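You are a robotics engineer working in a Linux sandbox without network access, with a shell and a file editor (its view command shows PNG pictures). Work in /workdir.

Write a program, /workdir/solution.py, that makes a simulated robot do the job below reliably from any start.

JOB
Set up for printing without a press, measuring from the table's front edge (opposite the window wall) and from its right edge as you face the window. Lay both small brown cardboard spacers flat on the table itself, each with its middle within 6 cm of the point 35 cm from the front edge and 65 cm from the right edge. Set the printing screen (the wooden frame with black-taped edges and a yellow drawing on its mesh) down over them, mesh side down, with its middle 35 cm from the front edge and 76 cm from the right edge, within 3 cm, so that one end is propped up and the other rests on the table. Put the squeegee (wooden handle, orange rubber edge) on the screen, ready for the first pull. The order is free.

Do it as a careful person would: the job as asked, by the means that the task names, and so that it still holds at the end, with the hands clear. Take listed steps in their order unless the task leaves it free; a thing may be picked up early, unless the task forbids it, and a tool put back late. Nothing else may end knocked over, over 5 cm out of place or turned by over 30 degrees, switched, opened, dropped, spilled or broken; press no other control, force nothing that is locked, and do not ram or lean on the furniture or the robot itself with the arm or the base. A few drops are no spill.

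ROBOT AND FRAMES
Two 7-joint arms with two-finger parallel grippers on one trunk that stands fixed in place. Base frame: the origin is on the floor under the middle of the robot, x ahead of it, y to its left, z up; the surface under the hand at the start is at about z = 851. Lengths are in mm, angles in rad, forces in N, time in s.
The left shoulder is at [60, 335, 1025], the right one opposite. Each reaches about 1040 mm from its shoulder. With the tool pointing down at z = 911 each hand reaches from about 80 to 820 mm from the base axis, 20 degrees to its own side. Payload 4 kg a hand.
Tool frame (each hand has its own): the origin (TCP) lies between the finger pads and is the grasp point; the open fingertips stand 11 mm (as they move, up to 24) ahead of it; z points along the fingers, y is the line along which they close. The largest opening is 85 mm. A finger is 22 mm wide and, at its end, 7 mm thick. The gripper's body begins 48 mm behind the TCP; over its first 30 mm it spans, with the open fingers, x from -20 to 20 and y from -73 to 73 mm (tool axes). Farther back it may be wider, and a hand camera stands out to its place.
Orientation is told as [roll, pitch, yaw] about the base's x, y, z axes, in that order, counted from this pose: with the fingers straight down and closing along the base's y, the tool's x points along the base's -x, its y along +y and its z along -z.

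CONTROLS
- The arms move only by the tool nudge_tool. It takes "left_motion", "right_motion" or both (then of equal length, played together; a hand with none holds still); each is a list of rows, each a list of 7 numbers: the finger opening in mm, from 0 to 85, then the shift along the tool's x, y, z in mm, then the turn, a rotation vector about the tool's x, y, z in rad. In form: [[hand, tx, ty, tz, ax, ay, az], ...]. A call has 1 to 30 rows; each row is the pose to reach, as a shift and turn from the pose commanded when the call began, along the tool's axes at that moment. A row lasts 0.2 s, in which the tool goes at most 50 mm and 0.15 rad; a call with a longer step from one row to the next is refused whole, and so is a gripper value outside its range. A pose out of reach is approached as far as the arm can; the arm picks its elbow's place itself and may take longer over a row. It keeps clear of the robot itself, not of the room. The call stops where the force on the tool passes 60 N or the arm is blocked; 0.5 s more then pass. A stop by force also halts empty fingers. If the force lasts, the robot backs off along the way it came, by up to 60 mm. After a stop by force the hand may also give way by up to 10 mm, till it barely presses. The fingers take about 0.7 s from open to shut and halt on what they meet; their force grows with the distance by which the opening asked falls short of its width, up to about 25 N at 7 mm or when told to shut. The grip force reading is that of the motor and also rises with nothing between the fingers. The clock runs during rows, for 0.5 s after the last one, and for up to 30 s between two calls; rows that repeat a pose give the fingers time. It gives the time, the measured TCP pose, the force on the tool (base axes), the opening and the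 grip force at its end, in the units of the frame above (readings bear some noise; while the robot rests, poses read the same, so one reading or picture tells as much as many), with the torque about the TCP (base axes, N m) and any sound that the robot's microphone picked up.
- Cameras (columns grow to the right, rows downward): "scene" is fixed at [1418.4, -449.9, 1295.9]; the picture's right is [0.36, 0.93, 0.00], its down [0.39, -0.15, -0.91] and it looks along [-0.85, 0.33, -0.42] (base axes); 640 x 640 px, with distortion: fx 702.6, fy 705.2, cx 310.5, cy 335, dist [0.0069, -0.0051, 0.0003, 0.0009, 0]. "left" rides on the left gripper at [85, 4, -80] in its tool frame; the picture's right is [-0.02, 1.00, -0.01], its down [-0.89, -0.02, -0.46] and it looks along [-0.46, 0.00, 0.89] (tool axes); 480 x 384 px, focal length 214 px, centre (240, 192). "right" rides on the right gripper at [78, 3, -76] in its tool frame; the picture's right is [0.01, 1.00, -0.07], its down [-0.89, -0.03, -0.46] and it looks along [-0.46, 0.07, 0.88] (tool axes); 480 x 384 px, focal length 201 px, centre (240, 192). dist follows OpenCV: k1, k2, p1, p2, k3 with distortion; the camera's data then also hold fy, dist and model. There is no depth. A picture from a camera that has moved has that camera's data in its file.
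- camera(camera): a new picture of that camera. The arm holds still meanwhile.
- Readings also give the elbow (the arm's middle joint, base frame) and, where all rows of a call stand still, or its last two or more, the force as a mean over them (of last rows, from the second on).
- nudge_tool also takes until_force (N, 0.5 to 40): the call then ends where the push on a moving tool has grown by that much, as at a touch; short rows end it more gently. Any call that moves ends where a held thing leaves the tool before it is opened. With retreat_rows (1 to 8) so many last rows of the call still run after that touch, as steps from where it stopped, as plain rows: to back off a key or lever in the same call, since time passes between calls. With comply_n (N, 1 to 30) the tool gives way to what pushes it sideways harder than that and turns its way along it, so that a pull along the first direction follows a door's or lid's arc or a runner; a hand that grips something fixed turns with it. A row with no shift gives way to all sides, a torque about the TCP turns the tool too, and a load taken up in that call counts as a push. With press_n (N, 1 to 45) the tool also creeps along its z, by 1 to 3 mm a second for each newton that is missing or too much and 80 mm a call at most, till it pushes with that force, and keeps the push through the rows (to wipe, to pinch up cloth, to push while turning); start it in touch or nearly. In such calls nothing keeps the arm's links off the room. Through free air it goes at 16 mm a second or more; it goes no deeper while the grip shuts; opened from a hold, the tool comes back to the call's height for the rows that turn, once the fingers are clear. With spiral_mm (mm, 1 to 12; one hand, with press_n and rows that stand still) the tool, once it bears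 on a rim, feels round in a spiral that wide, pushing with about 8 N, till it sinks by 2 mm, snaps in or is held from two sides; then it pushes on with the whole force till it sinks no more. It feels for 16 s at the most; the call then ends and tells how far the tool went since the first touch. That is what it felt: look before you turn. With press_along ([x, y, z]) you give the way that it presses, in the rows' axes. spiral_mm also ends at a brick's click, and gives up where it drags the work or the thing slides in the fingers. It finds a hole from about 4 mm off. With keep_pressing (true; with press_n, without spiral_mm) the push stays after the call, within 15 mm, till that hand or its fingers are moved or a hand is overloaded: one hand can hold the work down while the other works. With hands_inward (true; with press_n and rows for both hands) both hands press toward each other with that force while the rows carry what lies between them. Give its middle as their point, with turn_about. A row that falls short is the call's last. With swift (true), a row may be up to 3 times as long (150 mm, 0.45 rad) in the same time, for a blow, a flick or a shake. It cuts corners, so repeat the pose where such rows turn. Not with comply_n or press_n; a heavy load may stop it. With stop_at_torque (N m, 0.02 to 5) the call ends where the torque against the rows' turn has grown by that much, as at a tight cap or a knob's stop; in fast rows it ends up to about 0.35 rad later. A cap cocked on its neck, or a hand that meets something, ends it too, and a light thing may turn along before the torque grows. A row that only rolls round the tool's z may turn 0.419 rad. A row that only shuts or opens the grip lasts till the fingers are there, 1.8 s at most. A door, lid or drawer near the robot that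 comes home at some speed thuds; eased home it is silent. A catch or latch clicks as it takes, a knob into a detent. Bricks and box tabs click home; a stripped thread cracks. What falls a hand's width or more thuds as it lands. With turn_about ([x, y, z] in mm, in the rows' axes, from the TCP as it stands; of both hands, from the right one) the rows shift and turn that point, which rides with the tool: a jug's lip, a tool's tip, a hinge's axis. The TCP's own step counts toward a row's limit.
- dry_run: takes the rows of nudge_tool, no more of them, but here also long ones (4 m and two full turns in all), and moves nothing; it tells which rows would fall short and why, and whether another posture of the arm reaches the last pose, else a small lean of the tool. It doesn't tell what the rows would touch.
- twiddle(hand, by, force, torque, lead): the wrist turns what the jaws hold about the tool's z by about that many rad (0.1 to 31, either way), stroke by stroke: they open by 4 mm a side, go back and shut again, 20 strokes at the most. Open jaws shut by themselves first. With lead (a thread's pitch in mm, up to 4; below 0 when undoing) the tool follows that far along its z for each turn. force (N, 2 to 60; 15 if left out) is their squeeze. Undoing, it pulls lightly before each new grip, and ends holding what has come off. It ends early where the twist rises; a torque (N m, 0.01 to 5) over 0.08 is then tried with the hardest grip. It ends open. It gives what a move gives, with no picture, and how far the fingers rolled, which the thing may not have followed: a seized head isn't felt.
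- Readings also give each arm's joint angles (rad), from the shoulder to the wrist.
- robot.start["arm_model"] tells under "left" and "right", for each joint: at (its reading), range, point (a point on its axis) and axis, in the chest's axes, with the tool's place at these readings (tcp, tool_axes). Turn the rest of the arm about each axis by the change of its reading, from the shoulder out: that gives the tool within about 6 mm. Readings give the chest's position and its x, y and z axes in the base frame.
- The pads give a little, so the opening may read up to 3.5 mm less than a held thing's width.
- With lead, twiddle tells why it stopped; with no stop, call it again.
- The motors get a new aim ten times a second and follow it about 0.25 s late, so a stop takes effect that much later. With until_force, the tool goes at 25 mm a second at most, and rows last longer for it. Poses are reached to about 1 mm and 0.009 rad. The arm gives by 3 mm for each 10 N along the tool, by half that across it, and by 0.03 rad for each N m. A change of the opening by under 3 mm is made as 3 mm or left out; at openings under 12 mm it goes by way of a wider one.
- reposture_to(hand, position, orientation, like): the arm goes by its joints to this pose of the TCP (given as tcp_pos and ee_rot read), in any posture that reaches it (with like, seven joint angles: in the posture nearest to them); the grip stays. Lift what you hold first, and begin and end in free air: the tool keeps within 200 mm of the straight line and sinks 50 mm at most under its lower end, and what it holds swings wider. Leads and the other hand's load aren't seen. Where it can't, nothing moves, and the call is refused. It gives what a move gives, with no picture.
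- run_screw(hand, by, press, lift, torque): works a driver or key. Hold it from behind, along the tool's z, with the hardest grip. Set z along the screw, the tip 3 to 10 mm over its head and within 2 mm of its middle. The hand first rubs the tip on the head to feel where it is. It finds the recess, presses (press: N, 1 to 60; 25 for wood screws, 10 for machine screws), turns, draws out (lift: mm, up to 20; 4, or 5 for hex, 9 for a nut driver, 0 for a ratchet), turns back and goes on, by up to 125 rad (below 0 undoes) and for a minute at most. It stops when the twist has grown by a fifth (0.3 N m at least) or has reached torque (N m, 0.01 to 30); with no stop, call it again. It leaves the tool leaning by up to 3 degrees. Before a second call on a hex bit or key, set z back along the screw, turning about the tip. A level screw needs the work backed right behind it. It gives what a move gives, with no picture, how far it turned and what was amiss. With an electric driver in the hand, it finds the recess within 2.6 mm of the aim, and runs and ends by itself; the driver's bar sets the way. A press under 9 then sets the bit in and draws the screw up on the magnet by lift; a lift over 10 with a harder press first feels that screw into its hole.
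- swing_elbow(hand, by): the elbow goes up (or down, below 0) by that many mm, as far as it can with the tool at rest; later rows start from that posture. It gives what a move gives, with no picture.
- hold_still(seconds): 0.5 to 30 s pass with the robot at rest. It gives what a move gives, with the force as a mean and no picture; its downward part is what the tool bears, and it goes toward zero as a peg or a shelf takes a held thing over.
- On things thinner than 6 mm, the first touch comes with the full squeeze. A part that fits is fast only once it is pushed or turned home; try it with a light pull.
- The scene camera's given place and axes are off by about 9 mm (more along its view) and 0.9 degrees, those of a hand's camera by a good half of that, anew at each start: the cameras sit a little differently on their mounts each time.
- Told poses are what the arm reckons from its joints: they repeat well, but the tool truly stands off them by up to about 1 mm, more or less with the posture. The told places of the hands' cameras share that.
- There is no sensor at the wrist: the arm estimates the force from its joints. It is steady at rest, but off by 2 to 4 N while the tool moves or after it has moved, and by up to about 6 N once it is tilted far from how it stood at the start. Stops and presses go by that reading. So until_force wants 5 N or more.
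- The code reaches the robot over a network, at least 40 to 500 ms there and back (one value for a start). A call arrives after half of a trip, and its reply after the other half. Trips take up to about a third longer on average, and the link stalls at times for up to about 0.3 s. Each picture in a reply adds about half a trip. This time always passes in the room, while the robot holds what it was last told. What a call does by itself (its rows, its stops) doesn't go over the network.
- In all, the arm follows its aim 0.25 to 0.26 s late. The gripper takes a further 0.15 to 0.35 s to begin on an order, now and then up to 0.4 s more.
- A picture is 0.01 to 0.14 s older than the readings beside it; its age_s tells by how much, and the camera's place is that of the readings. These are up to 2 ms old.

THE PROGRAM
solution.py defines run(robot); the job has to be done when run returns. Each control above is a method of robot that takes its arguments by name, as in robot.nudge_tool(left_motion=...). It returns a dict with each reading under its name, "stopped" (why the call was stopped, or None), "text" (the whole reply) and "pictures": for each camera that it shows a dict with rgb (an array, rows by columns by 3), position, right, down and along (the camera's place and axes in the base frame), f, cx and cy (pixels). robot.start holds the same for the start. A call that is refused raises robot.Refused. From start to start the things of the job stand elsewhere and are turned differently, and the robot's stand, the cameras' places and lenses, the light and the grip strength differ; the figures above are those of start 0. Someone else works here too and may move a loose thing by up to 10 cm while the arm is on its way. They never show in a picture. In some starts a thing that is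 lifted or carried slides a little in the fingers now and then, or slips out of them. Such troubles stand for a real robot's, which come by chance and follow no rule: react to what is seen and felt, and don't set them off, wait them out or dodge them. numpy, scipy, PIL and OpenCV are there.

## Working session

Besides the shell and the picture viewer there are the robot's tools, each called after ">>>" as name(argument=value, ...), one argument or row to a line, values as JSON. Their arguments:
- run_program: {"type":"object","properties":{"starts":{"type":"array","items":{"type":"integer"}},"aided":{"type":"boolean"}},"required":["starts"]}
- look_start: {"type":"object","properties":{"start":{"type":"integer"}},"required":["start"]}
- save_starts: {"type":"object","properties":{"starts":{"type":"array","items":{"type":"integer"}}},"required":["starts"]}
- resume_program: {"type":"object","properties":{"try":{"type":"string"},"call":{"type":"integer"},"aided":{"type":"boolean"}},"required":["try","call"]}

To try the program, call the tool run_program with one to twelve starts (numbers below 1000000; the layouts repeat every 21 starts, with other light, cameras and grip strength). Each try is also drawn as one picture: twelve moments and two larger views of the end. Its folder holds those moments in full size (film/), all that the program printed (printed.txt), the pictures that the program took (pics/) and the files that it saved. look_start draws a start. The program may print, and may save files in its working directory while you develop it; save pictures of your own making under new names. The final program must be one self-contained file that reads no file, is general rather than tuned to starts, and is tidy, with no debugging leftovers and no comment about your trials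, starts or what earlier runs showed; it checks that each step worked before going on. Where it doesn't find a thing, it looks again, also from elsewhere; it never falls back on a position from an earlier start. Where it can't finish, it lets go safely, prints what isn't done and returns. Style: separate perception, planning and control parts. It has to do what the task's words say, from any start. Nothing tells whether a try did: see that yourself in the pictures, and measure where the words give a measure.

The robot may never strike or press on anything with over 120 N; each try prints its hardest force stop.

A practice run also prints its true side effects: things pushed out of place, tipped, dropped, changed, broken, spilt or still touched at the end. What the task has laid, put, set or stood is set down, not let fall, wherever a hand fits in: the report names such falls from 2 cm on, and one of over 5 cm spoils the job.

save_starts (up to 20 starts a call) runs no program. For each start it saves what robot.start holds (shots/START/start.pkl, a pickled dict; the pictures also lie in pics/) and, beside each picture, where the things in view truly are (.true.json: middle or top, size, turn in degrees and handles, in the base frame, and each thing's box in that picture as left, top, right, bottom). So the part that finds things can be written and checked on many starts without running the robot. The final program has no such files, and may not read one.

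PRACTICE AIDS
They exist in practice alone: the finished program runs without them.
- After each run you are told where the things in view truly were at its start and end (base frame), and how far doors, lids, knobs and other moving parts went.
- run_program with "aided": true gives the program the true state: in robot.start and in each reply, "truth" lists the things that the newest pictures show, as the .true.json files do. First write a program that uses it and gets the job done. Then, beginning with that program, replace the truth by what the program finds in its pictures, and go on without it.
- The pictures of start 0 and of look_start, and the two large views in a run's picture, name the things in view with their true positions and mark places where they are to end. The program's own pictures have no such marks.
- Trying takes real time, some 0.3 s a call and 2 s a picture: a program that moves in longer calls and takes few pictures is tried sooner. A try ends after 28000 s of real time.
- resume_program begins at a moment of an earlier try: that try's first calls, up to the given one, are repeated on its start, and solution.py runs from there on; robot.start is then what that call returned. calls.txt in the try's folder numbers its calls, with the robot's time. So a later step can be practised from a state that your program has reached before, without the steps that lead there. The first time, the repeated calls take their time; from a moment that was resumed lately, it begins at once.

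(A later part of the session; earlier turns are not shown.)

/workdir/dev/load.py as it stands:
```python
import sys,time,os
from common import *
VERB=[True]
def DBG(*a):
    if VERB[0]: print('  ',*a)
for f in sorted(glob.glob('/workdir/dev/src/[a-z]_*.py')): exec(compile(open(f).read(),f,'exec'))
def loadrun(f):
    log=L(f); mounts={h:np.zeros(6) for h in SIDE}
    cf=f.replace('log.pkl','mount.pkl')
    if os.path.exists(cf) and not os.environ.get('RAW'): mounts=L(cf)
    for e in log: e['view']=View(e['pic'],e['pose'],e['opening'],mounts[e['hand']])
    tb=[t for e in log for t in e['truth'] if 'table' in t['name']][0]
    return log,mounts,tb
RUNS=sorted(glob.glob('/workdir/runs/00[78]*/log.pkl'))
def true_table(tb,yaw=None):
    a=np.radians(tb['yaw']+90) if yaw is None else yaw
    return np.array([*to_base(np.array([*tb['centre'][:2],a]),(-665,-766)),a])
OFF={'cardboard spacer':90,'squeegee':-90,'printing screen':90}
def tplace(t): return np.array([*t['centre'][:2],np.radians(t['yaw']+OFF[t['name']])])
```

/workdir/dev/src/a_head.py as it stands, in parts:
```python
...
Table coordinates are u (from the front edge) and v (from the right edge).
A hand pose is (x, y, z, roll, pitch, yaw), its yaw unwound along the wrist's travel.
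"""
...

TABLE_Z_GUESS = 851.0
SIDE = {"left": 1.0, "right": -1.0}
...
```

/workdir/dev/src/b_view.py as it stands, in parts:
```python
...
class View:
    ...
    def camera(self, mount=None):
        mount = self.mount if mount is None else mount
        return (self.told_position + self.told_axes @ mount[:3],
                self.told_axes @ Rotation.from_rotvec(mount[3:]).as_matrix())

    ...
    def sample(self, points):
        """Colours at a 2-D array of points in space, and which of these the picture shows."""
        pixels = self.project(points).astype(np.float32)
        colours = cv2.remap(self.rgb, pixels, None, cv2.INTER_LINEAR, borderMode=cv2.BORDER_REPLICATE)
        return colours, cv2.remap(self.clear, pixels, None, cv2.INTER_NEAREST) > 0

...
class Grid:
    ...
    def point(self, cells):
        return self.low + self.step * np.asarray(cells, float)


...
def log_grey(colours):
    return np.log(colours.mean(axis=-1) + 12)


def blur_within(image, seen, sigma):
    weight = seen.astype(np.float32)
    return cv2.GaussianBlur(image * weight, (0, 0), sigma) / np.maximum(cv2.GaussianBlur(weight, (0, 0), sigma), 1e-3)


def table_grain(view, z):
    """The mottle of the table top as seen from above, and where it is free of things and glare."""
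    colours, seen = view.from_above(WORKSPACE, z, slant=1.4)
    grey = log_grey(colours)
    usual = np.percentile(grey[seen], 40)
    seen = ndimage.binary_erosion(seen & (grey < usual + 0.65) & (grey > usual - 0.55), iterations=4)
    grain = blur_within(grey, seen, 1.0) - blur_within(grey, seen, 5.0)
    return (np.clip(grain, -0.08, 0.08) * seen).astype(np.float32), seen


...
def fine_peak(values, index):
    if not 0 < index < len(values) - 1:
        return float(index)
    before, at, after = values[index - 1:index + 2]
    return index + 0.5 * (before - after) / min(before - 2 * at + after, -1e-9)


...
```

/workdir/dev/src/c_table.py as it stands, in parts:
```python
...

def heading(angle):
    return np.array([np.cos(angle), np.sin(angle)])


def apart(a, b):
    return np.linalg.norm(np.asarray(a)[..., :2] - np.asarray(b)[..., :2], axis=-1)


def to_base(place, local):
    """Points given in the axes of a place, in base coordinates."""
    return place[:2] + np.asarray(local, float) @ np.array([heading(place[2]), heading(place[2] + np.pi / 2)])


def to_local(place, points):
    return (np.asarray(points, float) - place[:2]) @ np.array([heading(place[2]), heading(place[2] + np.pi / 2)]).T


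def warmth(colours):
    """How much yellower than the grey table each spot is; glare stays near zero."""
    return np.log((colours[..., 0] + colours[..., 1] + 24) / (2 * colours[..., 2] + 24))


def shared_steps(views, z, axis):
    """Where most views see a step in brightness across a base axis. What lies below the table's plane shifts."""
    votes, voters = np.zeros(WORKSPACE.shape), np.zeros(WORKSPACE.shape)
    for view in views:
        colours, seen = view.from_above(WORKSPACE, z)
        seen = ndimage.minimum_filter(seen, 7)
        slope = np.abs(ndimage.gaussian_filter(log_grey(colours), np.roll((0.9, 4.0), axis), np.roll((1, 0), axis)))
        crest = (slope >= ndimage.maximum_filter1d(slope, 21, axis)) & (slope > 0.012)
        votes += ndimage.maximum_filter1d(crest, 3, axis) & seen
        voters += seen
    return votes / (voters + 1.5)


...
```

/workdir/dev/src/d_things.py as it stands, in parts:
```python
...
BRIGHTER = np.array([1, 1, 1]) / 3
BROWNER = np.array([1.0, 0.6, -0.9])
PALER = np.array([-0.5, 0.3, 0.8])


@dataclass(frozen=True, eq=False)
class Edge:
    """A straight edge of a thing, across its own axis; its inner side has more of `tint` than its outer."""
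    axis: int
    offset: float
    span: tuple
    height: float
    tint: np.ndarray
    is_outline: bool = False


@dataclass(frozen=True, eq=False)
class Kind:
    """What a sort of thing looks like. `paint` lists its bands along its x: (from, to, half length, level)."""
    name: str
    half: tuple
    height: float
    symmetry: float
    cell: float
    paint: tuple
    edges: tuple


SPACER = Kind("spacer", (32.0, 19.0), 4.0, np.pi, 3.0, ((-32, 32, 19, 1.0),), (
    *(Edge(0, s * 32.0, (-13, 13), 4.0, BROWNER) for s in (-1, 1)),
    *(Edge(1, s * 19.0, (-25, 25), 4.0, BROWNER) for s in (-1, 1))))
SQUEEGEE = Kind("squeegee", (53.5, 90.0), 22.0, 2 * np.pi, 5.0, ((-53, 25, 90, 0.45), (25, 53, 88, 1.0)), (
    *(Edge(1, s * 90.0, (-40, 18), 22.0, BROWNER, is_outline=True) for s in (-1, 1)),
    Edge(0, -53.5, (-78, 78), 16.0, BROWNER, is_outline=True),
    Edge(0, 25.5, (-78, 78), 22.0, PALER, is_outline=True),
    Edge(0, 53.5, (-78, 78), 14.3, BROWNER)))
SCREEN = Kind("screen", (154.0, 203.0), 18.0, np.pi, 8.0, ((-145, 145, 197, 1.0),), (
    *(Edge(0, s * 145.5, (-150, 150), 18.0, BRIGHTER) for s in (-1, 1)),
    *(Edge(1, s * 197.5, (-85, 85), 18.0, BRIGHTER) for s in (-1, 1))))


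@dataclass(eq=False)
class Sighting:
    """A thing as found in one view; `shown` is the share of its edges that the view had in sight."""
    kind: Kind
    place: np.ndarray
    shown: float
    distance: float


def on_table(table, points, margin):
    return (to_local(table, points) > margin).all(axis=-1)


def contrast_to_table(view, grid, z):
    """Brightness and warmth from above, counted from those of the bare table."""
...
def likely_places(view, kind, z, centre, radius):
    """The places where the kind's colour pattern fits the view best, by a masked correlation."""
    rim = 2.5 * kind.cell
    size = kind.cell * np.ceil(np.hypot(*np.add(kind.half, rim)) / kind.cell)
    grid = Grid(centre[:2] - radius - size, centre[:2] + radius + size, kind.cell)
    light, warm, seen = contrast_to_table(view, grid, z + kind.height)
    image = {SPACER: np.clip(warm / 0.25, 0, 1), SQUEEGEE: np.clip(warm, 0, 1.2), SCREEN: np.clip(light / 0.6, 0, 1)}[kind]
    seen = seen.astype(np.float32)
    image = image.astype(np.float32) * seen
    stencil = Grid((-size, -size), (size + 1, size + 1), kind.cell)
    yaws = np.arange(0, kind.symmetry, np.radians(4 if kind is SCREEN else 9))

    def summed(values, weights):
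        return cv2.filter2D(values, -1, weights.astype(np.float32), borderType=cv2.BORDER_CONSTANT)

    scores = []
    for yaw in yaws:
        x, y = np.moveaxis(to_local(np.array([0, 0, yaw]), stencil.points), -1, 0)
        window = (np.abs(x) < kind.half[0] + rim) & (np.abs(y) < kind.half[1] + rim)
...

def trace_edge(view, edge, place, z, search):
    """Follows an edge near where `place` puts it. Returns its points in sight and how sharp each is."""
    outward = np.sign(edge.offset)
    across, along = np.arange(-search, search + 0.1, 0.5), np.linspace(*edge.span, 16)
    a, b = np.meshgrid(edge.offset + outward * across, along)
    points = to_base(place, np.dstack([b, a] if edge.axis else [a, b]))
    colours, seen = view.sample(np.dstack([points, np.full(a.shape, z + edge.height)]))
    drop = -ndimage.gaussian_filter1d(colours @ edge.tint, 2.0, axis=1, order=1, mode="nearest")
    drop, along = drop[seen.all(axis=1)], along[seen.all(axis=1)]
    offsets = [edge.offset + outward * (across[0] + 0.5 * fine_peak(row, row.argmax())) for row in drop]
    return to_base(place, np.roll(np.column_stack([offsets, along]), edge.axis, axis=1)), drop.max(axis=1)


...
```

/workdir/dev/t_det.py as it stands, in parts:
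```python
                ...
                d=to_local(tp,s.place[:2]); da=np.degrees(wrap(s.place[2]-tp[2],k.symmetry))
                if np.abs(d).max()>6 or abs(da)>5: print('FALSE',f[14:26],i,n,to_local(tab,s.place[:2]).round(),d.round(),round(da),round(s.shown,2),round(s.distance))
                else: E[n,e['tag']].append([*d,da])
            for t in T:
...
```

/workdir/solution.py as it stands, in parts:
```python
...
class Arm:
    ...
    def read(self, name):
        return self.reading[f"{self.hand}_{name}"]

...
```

```bash
cd /workdir/dev
python3 - <<'E'
s=open('src/d_things.py').read()
a=s.index('def trace_edge'); 
s=s[:a]+'''def trace_edge(view, edge, pose, search):
    """Follows an edge near where the pose puts it. Returns its points in sight and how sharp each is."""
    across = edge.offset + np.sign(edge.offset) * np.arange(-search, search + 0.1, 0.5)
    along = np.linspace(*edge.span, EDGE_POINTS)

    def in_space(a, b):
        return posed(pose, np.stack([*((b, a) if edge.axis else (a, b)), np.full(a.shape, edge.height)], axis=-1))

    colours, seen = view.sample(in_space(*np.meshgrid(across, along)))
    drop = -ndimage.gaussian_filter1d(colours @ edge.tint, 2.0, axis=1, order=1, mode="nearest")[seen.all(axis=1)]
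    offsets = np.interp([fine_peak(row, row.argmax()) for row in drop], np.arange(len(across)), across)
    return in_space(offsets, along[seen.all(axis=1)]), drop.max(axis=1)


def edge_misses(pose, eye, edge, points):
    """By how much the rays from the eye through these points pass the edge."""
    axes = Rotation.from_euler("xyz", pose[3:]).as_matrix()
    origin, rays = (eye - pose[:3]) @ axes, (points - eye) @ axes
    return origin[edge.axis] + rays[:, edge.axis] * (edge.height - origin[2]) / rays[:, 2] - edge.offset


def fit_edges(view, kind, guess, freedom):
    """Refines a pose on the thing's edges. Returns a Sighting, or None if the view doesn't bear it out.

    `freedom` tells by how much its height and its two tilts may differ from the guess.
    """
    eye, pose = view.camera()[0], guess
    stance = to_local(guess[PLACE], eye[:2])
    edges = [e for e in kind.edges if not e.is_outline
             or np.sign(e.offset) * (stance[e.axis] - e.offset) < 0.15 * (eye[2] - guess[2])]
    doubt = np.array([8.0, 8.0, *freedom, 0.2])
    for search in (2.0 * kind.cell, 6.0, 4.0):
        traces = [trace_edge(view, edge, pose, search) for edge in edges]
        faint = max(1.2, 0.1 * np.percentile(np.concatenate([[0], *(sharp for _, sharp in traces)]), 70))

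        def misses(p):
            return [edge_misses(p, eye, edge, points[sharp > faint]) for edge, (points, sharp) in zip(edges, traces)]

        for _ in range(3):
            weight = 1 / np.hypot(1, np.concatenate(misses(pose)) / (search / 3))
            pose = least_squares(lambda p: np.append(weight * np.concatenate(misses(p)), (p - guess) / doubt),
                                 pose, x_scale=doubt, max_nfev=6).x
    distance = np.linalg.norm(eye - pose[:3])
    hits = np.array([(np.abs(miss) < 1.8 + distance / 250).sum() for miss in misses(pose)])
    in_sight = np.array([len(points) for points, _ in traces])
    if hits.sum() < max(6, 0.75 * in_sight.sum()) or (in_sight - hits).max() > 10:
        return None
    both_ways = all(sum(hit for hit, e in zip(hits, edges) if e.axis == axis) >= 6 for axis in (0, 1))
    return Sighting(kind, pose, hits.sum() / (EDGE_POINTS * len(kind.edges)) * both_ways)


def colours_agree(view, sighting):
    """Whether the colours within the outline, and just around it, are those of its kind."""
    kind = sighting.kind
    x, y = np.meshgrid(*(np.linspace(-half - 10, half + 10, 48) for half in kind.half))
    colours, seen = view.sample(posed(sighting.pose, np.dstack([x, y, np.full(x.shape, 0.8 * kind.height)])))
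    bands = [colours[seen & (x > a + 5) & (x < b - 5) & (np.abs(y) < half - 5)] for a, b, half, _ in kind.paint]
    around = colours[seen & ((np.abs(x) > kind.half[0] + 3) | (np.abs(y) > kind.half[1] + 3))]
    if min(map(len, [around, *bands])) < 60:
        return False
    if kind is SCREEN:
        return np.percentile(log_grey(bands[0]), 25) > np.percentile(log_grey(around), 40) + 0.3
    tones = [np.median(warmth(band)) - np.median(warmth(around)) for band in bands]
    if kind is SQUEEGEE:
        return tones[1] > 0.2 and tones[1] > tones[0] + 0.1
    return 0.06 < tones[0] < 0.7 and np.std(warmth(bands[0])) < 0.02 + 0.12 * tones[0] and np.std(log_grey(bands[0])) < 0.12


def find_things(view, kind, z, centre, radius):
    """The things of a kind that the view shows lying at about the height z, within a radius of a point."""
    found = []
    for place in likely_places(view, kind, z, centre, radius):
        sighting = fit_edges(view, kind, lying(place, z), kind.freedom)
        if sighting and sighting.shown >= kind.least_shown and colours_agree(view, sighting):
            found.append(sighting)
    return distinct(found)


def distinct(sightings):
    """The best shown sighting of each thing, the best first."""
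    kept = []
    for sighting in sorted(sightings, key=lambda s: -s.shown):
        if all(apart(sighting.pose, other.pose) > min(sighting.kind.half) for other in kept):
            kept.append(sighting)
    return kept

'''
s=s.replace('''    kind: Kind
    place: np.ndarray
    shown: float
    distance: float
''','''    kind: Kind
    pose: np.ndarray
    shown: float = 0.0

    @property
    def place(self):
        return self.pose[PLACE]
''')
s=s.replace('''A thing as found in one view; `shown` is the share of its edges that the view had in sight.''','''A thing with the pose of the middle of its underside; `shown` is the share of its edges that was seen.''')
a=s.index('@dataclass(frozen=True, eq=False)\nclass Kind'); b=s.index('@dataclass(eq=False)\nclass Sighting')
s=s[:a]+'''@dataclass(frozen=True, eq=False)
class Kind:
    """What a sort of thing looks like. `paint` lists its bands along its x: (from, to, half length, level)."""
    name: str
    count: int
    half: tuple
    height: float
    symmetry: float
    paint: tuple
    edges: tuple
    cell: float
    least_shown: float
    freedom: tuple


SPACER = Kind(
    "spacer", count=2, half=(32.0, 19.0), height=4.0, symmetry=np.pi,
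    paint=((-32, 32, 19, 1.0),),
    edges=(*(Edge(0, s * 32.0, (-13, 13), 4.0, BROWNER) for s in (-1, 1)),
           *(Edge(1, s * 19.0, (-25, 25), 4.0, BROWNER) for s in (-1, 1))),
    cell=3.0, least_shown=0.8, freedom=FLAT)
SQUEEGEE = Kind(
    "squeegee", count=1, half=(53.5, 90.0), height=22.0, symmetry=2 * np.pi,
    paint=((-53, 25, 90, 0.45), (25, 53, 88, 1.0)),
    edges=(*(Edge(1, s * 90.0, (-40, 18), 22.0, BROWNER, is_outline=True) for s in (-1, 1)),
           Edge(0, -53.5, (-78, 78), 16.0, BROWNER, is_outline=True),
           Edge(0, 25.5, (-78, 78), 22.0, PALER, is_outline=True),
           Edge(0, 53.5, (-78, 78), 14.3, BROWNER)),
    cell=5.0, least_shown=0.45, freedom=(10.0, 0.1, 0.1))
SCREEN = Kind(
    "screen", count=1, half=(154.0, 203.0), height=18.0, symmetry=np.pi,
    paint=((-145, 145, 197, 1.0),),
    edges=(*(Edge(0, s * 145.5, (-150, 150), 18.0, BRIGHTER) for s in (-1, 1)),
           *(Edge(1, s * 197.5, (-85, 85), 18.0, BRIGHTER) for s in (-1, 1))),
    cell=8.0, least_shown=0.5, freedom=(2.0, 0.01, 0.001))


'''+s[b:]
s=s.replace('''PALER = np.array([-0.5, 0.3, 0.8])
''','''PALER = np.array([-0.5, 0.3, 0.8])
EDGE_POINTS = 16
FLAT = (0.02, 1e-4, 1e-4)
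''')
s=s.replace("yaws = np.arange(0, kind.symmetry, np.radians(4 if kind is SCREEN else 9))","yaws = np.arange(-kind.symmetry / 2, kind.symmetry / 2, np.radians(4 if kind is SCREEN else 9))")
s=s.replace('''def on_table(table, points, margin):
    return (to_local(table, points) > margin).all(axis=-1)


''','')
open('src/d_things.py','w').write(s)

s=open('src/c_table.py').read()
a=s.index('def heading'); b=s.index('def warmth'); c=s.index('def shared_steps')
geo=s[a:b]; warm=s[b:c]
open('src/c_table.py','w').write(s[:a]+s[c:])
s=open('src/b_view.py').read()
s=s.replace('def blur_within',warm+'def blur_within')
s=s.replace('''    grey = log_grey(colours)
    usual = np.percentile(grey[seen], 40)
    seen = ndimage.binary_erosion(seen & (grey < usual + 0.65) & (grey > usual - 0.55), iterations=4)
''','''    grey, warm = log_grey(colours), cv2.blur(warmth(colours), (5, 5))
    light, warm = grey - np.percentile(grey[seen], 40), warm - np.median(warm[seen])
    seen = ndimage.binary_erosion(seen & (light < 0.65) & (light > -0.55) & (warm < 0.17), iterations=4)
''')
open('src/b_view.py','w').write(s)
s=open('src/a_head.py').read()
s=s[:s.index('TABLE_Z_GUESS')]+'''# The job, as (u, v) and the allowed distance.
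SPACER_POINT, SPACER_TOLERANCE = (350.0, 650.0), 60.0
SCREEN_POINT, SCREEN_TOLERANCE = (350.0, 760.0), 30.0

# The robot.
TABLE_Z_GUESS = 851.0
SIDE = {"left": 1.0, "right": -1.0}
SHOULDER = {hand: np.array([60.0, 335.0 * side, 1025.0]) for hand, side in SIDE.items()}
FINGERS_DOWN = np.diag([-1.0, 1.0, -1.0])
WIDE_OPEN = 85.0


class Unfinished(Exception):
    """The job can't go on."""


# ---------------------------------------------------------------- geometry

PLACE = [0, 1, 5]


def wrap(angle, period=2 * np.pi):
    return (angle + period / 2) % period - period / 2


'''+geo+'''def lying(place, z):
    """The pose of something that lies level at a place."""
    return np.array([place[0], place[1], z, 0.0, 0.0, place[2]])


def posed(pose, local):
    """Points given in the axes of a pose, in base coordinates."""
    return pose[:3] + np.asarray(local, float) @ Rotation.from_euler("xyz", pose[3:]).as_matrix().T


def raised(pose, by):
    return pose + np.array([0, 0, by, 0, 0, 0])


def tool_axes(pose):
    return Rotation.from_euler("xyz", pose[3:]).as_matrix() @ FINGERS_DOWN


def backed_off(pose, by):
    """A hand pose, drawn back along its fingers."""
    return pose - np.append(by * tool_axes(pose)[:, 2], np.zeros(3))


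def tip_length(opening):
    """How far the fingertips stand ahead of the TCP."""
    return float(np.interp(opening, [0, 20, 38, 45, 60, 72, 85], [24.5, 24.6, 23.4, 22.4, 19.3, 15.9, 11.4]))


def bearing(hand, point):
    return np.arctan2(point[1] - SHOULDER[hand][1], point[0] - SHOULDER[hand][0])


def outline(place, half):
    return to_base(place, np.array([(1, 1), (-1, 1), (-1, -1), (1, -1)]) * half)


def gap(first, second):
    """The free distance between two rectangles' outlines; below zero where they overlap."""
    sides = np.concatenate([np.diff(first[:3], axis=0), np.diff(second[:3], axis=0)])
    directions = (sides / np.linalg.norm(sides, axis=1, keepdims=True)).T
    a, b = first @ directions, second @ directions
    return max((a.min(axis=0) - b.max(axis=0)).max(), (b.min(axis=0) - a.max(axis=0)).max())

'''
s=s.replace('A hand pose is (x, y, z, roll, pitch, yaw), its yaw unwound along the wrist\'s travel.','A pose is (x, y, z, roll, pitch, yaw); a hand\'s yaw is unwound along its wrist\'s travel.')
open('src/a_head.py','w').write(s)
s=open('t_det.py').read()
s=s.replace(",round(s.distance))",")").replace("append([*d,da])","append([*d,da,s.pose[2]-z,*np.degrees(s.pose[3:5])])")
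open('t_det.py','w').write(s)
E
python3 t_cal.py | awk '{printf "%s ", ($2=="calib")? $1"/"$4"/"$5 : "|"}'; echo; python3 t_det.py > o.txt; grep -c FALSE o.txt; grep -c MISS o.txt; grep FALSE o.txt | head -12;  grep -v -e FALSE -e MISS o.txt | cut -c3-
```

```text
| | | | | | | | | | | | | | | | | | | | | | | | | | | | | | | | | | | | | | | | | | 
14
21
FALSE 007_start1/l 17 squeegee [148. 218.] [14. 56.] 180 0.54
FALSE 007_start3/l 4 squeegee [159. 343.] [-2. -7.] 1 0.49
FALSE 008_start10/ 1 squeegee [142.  87.] [1. 8.] 0 0.8
FALSE 008_start16/ 13 squeegee [123. 252.] [ 8. -1.] 0 0.56
FALSE 008_start16/ 18 cardboard spacer [ 72. 178.] [-333. -128.] -27 0.83
FALSE 008_start18/ 18 squeegee [111. 174.] [ 7. -8.] 0 0.49
FALSE 008_start2/l 4 cardboard spacer [131. 305.] [ 243. -105.] -49 0.83
FALSE 008_start2/l 4 squeegee [154. 391.] [-2. -7.] 1 0.8
FALSE 008_start4/l 11 squeegee [109. 365.] [ 2. -9.] -1 0.57
FALSE 008_start5/l 18 cardboard spacer [ 92. 187.] [358. 201.] 4 0.83
FALSE 008_start6/l 18 cardboard spacer [ 86. 216.] [ 43. 304.] 61 0.86
FALSE 008_start7/l 17 squeegee [218. 147.] [-0. -7.] 0 0.48
cardboard spacer', 'schigh') 2 mean [ 0.3 -0.3  0.9 -0.  -0.  -0. ] sd [0.6 0.3 0.4 0.  0.  0. ] max [0.9 0.7 1.2 0.  0.  0. ]
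cardboard spacer', 'spacer') 31 mean [ 0.2 -0.   0.3  0.  -0.   0. ] sd [0.7 0.5 0.3 0.  0.  0. ] max [2.2 1.1 1.2 0.  0.  0. ]
cardboard spacer', 'sqhigh') 4 mean [ 0.3 -0.1  0.3  0.   0.  -0. ] sd [0.3 0.1 0.5 0.  0.  0. ] max [0.8 0.3 1.1 0.  0.  0. ]
cardboard spacer', 'survey') 193 mean [0.1 0.1 0.3 0.  0.  0. ] sd [0.8 0.7 0.4 0.  0.  0. ] max [2.8 3.1 1.5 0.  0.  0. ]
printing screen', 'schigh') 13 mean [-1.3  2.3  0.   0.1  0.  -0. ] sd [0.6 1.  0.2 0.7 0.1 0. ] max [2.5 4.7 0.4 1.7 0.1 0. ]
printing screen', 'survey') 11 mean [-1.3  2.8  0.1  0.1 -0.   0. ] sd [0.5 1.2 0.2 0.6 0.1 0. ] max [2.5 5.2 0.5 1.3 0.2 0. ]
squeegee', 'schigh') 7 mean [-0.6 -1.8  0.2  1.9  0.4  0.5] sd [1.3 2.4 0.5 2.5 0.5 1.5] max [2.9 5.7 0.9 5.9 1.3 4. ]
squeegee', 'sqhigh') 14 mean [-0.2 -0.  -0.1  1.1 -0.4 -0.4] sd [0.5 0.7 0.3 0.6 0.8 0.1] max [1.1 1.8 0.4 2.2 1.1 0.6]
squeegee', 'squeegee') 11 mean [-0.4 -0.  -0.   0.6 -0.2 -0.2] sd [0.4 0.8 0.3 0.3 0.6 0.1] max [1.1 2.1 0.4 1.3 0.7 0.4]
squeegee', 'survey') 62 mean [ 0.1  0.2 -0.1  2.1 -0.1  0.3] sd [1.5 1.9 0.5 1.7 0.9 1.2] max [4.7 5.9 1.6 6.7 2.4 3.2]
cardboard spacer': np.float64(0.55), 'squeegee': np.float64(0.4), 'printing screen': np.float64(0.4)}
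```

```bash
cd /workdir/dev && ls -la . src && cat src/a_head.py && cat src/b_view.py
```

```text
.:
total 20016
drwxr-xr-x 3 agent agent    4096 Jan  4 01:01 .
drwxr-xr-x 7 agent agent    4096 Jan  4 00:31 ..
-rw-r--r-- 1 agent agent    1787 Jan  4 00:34 common.py
-rw-r--r-- 1 agent agent    1601 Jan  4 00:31 e1.py
-rw-r--r-- 1 agent agent    2363 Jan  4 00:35 e2.py
-rw-r--r-- 1 agent agent     973 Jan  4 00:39 e3.py
-rw-r--r-- 1 agent agent    2243 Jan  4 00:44 e4.py
-rw-r--r-- 1 agent agent 3313832 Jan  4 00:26 hs0.png
-rw-r--r-- 1 agent agent    2132 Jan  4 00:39 lib0.py
-rw-r--r-- 1 agent agent     921 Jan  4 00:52 load.py
-rw-r--r-- 1 agent agent    3018 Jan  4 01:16 o.txt
-rw-r--r-- 1 agent agent 4046037 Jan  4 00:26 sheet0.png
-rw-r--r-- 1 agent agent 4097526 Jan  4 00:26 sheet1.png
-rw-r--r-- 1 agent agent 4068933 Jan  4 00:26 sheet2.png
-rw-r--r-- 1 agent agent 4077005 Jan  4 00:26 sheet3.png
drwxr-xr-x 2 agent agent    4096 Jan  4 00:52 src
-rw-r--r-- 1 agent agent    1362 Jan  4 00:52 t_avg.py
-rw-r--r-- 1 agent agent     460 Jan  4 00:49 t_cal.py
-rw-r--r-- 1 agent agent    2378 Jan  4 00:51 t_col.py
-rw-r--r-- 1 agent agent    1744 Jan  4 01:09 t_det.py
-rw-r--r-- 1 agent agent     655 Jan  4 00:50 t_tab.py
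-rw-r--r-- 1 agent agent  810735 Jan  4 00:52 v.png

src:
total 44
drwxr-xr-x 2 agent agent 4096 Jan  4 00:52 .
drwxr-xr-x 3 agent agent 4096 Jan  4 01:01 ..
-rw-r--r-- 1 agent agent 3171 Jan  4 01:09 a_head.py
-rw-r--r-- 1 agent agent 1942 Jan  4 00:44 arm0.py
-rw-r--r-- 1 agent agent 7389 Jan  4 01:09 b_view.py
-rw-r--r-- 1 agent agent 4655 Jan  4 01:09 c_table.py
-rw-r--r-- 1 agent agent 9428 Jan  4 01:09 d_things.py
"""Sets up a printing screen on two spacers and lays the squeegee on it.

Lengths are in mm and angles in rad. A place is (x, y, yaw) in the base frame.
Table coordinates are u (from the front edge) and v (from the right edge).
A pose is (x, y, z, roll, pitch, yaw); a hand's yaw is unwound along its wrist's travel.
"""
import itertools
from dataclasses import dataclass

import cv2
import numpy as np
from scipy import ndimage
from scipy.optimize import least_squares
from scipy.spatial.transform import Rotation

# The job, as (u, v) and the allowed distance.
SPACER_POINT, SPACER_TOLERANCE = (350.0, 650.0), 60.0
SCREEN_POINT, SCREEN_TOLERANCE = (350.0, 760.0), 30.0

# The robot.
TABLE_Z_GUESS = 851.0
SIDE = {"left": 1.0, "right": -1.0}
SHOULDER = {hand: np.array([60.0, 335.0 * side, 1025.0]) for hand, side in SIDE.items()}
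FINGERS_DOWN = np.diag([-1.0, 1.0, -1.0])
WIDE_OPEN = 85.0


class Unfinished(Exception):
    """The job can't go on."""


# ---------------------------------------------------------------- geometry

PLACE = [0, 1, 5]


def wrap(angle, period=2 * np.pi):
    return (angle + period / 2) % period - period / 2


def heading(angle):
    return np.array([np.cos(angle), np.sin(angle)])


def apart(a, b):
    return np.linalg.norm(np.asarray(a)[..., :2] - np.asarray(b)[..., :2], axis=-1)


def to_base(place, local):
    """Points given in the axes of a place, in base coordinates."""
    return place[:2] + np.asarray(local, float) @ np.array([heading(place[2]), heading(place[2] + np.pi / 2)])


def to_local(place, points):
    return (np.asarray(points, float) - place[:2]) @ np.array([heading(place[2]), heading(place[2] + np.pi / 2)]).T


def lying(place, z):
    """The pose of something that lies level at a place."""
    return np.array([place[0], place[1], z, 0.0, 0.0, place[2]])


def posed(pose, local):
    """Points given in the axes of a pose, in base coordinates."""
    return pose[:3] + np.asarray(local, float) @ Rotation.from_euler("xyz", pose[3:]).as_matrix().T


def raised(pose, by):
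    return pose + np.array([0, 0, by, 0, 0, 0])


def tool_axes(pose):
    return Rotation.from_euler("xyz", pose[3:]).as_matrix() @ FINGERS_DOWN


def backed_off(pose, by):
    """A hand pose, drawn back along its fingers."""
    return pose - np.append(by * tool_axes(pose)[:, 2], np.zeros(3))


def tip_length(opening):
    """How far the fingertips stand ahead of the TCP."""
    return float(np.interp(opening, [0, 20, 38, 45, 60, 72, 85], [24.5, 24.6, 23.4, 22.4, 19.3, 15.9, 11.4]))


def bearing(hand, point):
    return np.arctan2(point[1] - SHOULDER[hand][1], point[0] - SHOULDER[hand][0])


def outline(place, half):
    return to_base(place, np.array([(1, 1), (-1, 1), (-1, -1), (1, -1)]) * half)


def gap(first, second):
    """The free distance between two rectangles' outlines; below zero where they overlap."""
    sides = np.concatenate([np.diff(first[:3], axis=0), np.diff(second[:3], axis=0)])
    directions = (sides / np.linalg.norm(sides, axis=1, keepdims=True)).T
    a, b = first @ directions, second @ directions
    return max((a.min(axis=0) - b.max(axis=0)).max(), (b.min(axis=0) - a.max(axis=0)).max())


# ---------------------------------------------------------------- perception: cameras

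class View:
    """A hand camera's picture; `mount` is the shared correction (shift, turn) of that camera's told place."""

    def __init__(self, picture, pose, opening, mount):
        self.rgb = np.asarray(picture["rgb"], np.float32)
        self.focal, self.centre = picture["f"], np.array([picture["cx"], picture["cy"]]) - 0.5
        self.told_position = np.array(picture["position"], float)
        self.told_axes = np.array([picture["right"], picture["down"], picture["along"]], float).T
        self.mount = mount
        self.clear = self._beside_gripper(pose, opening)

    def camera(self, mount=None):
        mount = self.mount if mount is None else mount
        return (self.told_position + self.told_axes @ mount[:3],
                self.told_axes @ Rotation.from_rotvec(mount[3:]).as_matrix())

    def project(self, points):
        position, axes = self.camera()
        local = (np.asarray(points, float) - position) @ axes
        return np.clip(self.centre + self.focal * local[..., :2] / np.maximum(local[..., 2:], 1e-3), -1e4, 1e4)

    def on_plane(self, pixels, z, mount=None):
        position, axes = self.camera(mount)
        rays = (pixels - self.centre) / self.focal @ axes[:, :2].T + axes[:, 2]
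        return position[:2] + rays[..., :2] * ((z - position[2]) / np.minimum(rays[..., 2], -1e-3))[..., None]

    def sample(self, points):
        """Colours at a 2-D array of points in space, and which of these the picture shows."""
        pixels = self.project(points).astype(np.float32)
        colours = cv2.remap(self.rgb, pixels, None, cv2.INTER_LINEAR, borderMode=cv2.BORDER_REPLICATE)
        return colours, cv2.remap(self.clear, pixels, None, cv2.INTER_NEAREST) > 0

    def from_above(self, grid, z, slant=1.9):
        """The picture laid on the level plane at z, without what is seen at a shallow angle."""
        colours, seen = self.sample(np.dstack([grid.points, np.full(grid.shape, z)]))
        position = self.camera()[0]
        return colours, seen & (np.linalg.norm(grid.points - position[:2], axis=-1) < slant * (position[2] - z))

    def _beside_gripper(self, pose, opening):
        half, tip = opening / 2, tip_length(opening)
        parts = [[(x, y, z) for x in (-40, 40) for y in (-45, 45) for z in (-60, -95)]]
        for s in (-1, 1):
            pad_end = [(x, s * y, tip + 1) for x in (-12, 12) for y in (half - 1, half + 9)]
            knuckle = [(x, s * y, tip - 32) for x in (-15, 15) for y in (half - 2, half + 22)]
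            links = [(x, s * y, z) for x in (-21, 21) for y in (min(half - 6, 15), half + 36) for z in (tip - 50, -80)]
            parts += [pad_end + knuckle, knuckle + links]
        clear = np.ones(self.rgb.shape[:2], np.uint8)
        for part in parts:
            pixels = self.project(pose[:3] + np.array(part) @ tool_axes(pose).T)
            cv2.fillConvexPoly(clear, cv2.convexHull(pixels.astype(np.int32)), 0)
        margin = 5 if self.mount.any() else 25
        return cv2.erode(clear, np.ones((margin, margin), np.uint8))


class Grid:
    """A level raster: rows run along the base's x, columns along its y."""

    def __init__(self, low, high, step):
        self.low, self.step = np.array(low, float), step
        self.points = np.dstack(np.meshgrid(*(np.arange(a, b, step) for a, b in zip(low, high)), indexing="ij"))
        self.shape = self.points.shape[:2]

    def point(self, cells):
        return self.low + self.step * np.asarray(cells, float)


WORKSPACE = Grid((130, -760), (1150, 760), 2.0)


def log_grey(colours):
    return np.log(colours.mean(axis=-1) + 12)


def warmth(colours):
    """How much yellower than the grey table each spot is; glare stays near zero."""
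    return np.log((colours[..., 0] + colours[..., 1] + 24) / (2 * colours[..., 2] + 24))


def blur_within(image, seen, sigma):
    weight = seen.astype(np.float32)
    return cv2.GaussianBlur(image * weight, (0, 0), sigma) / np.maximum(cv2.GaussianBlur(weight, (0, 0), sigma), 1e-3)


def table_grain(view, z):
    """The mottle of the table top as seen from above, and where it is free of things and glare."""
    colours, seen = view.from_above(WORKSPACE, z, slant=1.4)
    grey, warm = log_grey(colours), cv2.blur(warmth(colours), (5, 5))
    light, warm = grey - np.percentile(grey[seen], 40), warm - np.median(warm[seen])
    seen = ndimage.binary_erosion(seen & (light < 0.65) & (light > -0.55) & (warm < 0.17), iterations=4)
    grain = blur_within(grey, seen, 1.0) - blur_within(grey, seen, 5.0)
    return (np.clip(grain, -0.08, 0.08) * seen).astype(np.float32), seen


def match_grain(views, z, search):
    """Pairs of pixels that show the same spot of the table: a list of (view, pixels, view, pixels)."""
    half, reach = 15, 15 + search
    grains = [table_grain(view, z) for view in views]
    usable = [cv2.blur(seen.astype(np.float32), (2 * half + 1,) * 2) > 0.93 for _, seen in grains]
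    lattice = np.zeros(WORKSPACE.shape, bool)
    lattice[reach:-reach:12, reach:-reach:12] = True
    matches = []
    for i, j in itertools.combinations(range(len(views)), 2):
        cells = []
        for r, c in np.argwhere(lattice & usable[i] & usable[j]):
            score = cv2.matchTemplate(grains[j][0][r - reach:r + reach + 1, c - reach:c + reach + 1],
                                      grains[i][0][r - half:r + half + 1, c - half:c + half + 1], cv2.TM_CCOEFF_NORMED)
            a, b = np.unravel_index(score.argmax(), score.shape)
            if score[a, b] > 0.62 and 0 < a < 2 * search and 0 < b < 2 * search:
                cells.append([(r, c), (r + fine_peak(score[:, b], a) - search, c + fine_peak(score[a], b) - search)])
        if cells:
            points = np.dstack([WORKSPACE.point(cells), np.full((len(cells), 2), z)])
            matches.append((views[i], views[i].project(points[:, 0]), views[j], views[j].project(points[:, 1])))
    return matches


def fine_peak(values, index):
    if not 0 < index < len(values) - 1:
        return float(index)
    before, at, after = values[index - 1:index + 2]
    return index + 0.5 * (before - after) / min(before - 2 * at + after, -1e-9)


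def calibrate(views, z, z_doubt, searches):
    """Corrects the views' mount in place so that they agree on the table. Returns its height, or None."""
    mount = views[0].mount
    doubt = np.array([4.0, 4.0, 6.0, 0.008, 0.008, 0.008, z_doubt])
    prior, state = np.append(np.zeros(6), z), np.append(mount, z)
    for search in searches:
        matches = match_grain(views, state[6], search)
        if not matches:
            return None

        def gaps(s):
            return np.concatenate([a.on_plane(pa, s[6], s[:6]) - b.on_plane(pb, s[6], s[:6]) for a, pa, b, pb in matches])

        for scale in (search, 3.0, 1.5, 1.0):
            weight = 1 / (1 + (gaps(state) ** 2).sum(axis=1, keepdims=True) / (2 * scale) ** 2) / (2 * scale)
            state = least_squares(lambda s: np.append(gaps(s) * weight, (s - prior) / doubt), state, x_scale=doubt).x
        mount[:] = state[:6]
    agreeing = (np.linalg.norm(gaps(state), axis=1) < 2.0).sum()
    DBG('calib', len(gaps(state)), agreeing, np.median(np.linalg.norm(gaps(state), axis=1)).round(2), state[:3].round(1), np.degrees(state[3:6]).round(2), state[6].round(1))
    return state[6] if agreeing >= 40 else None
```

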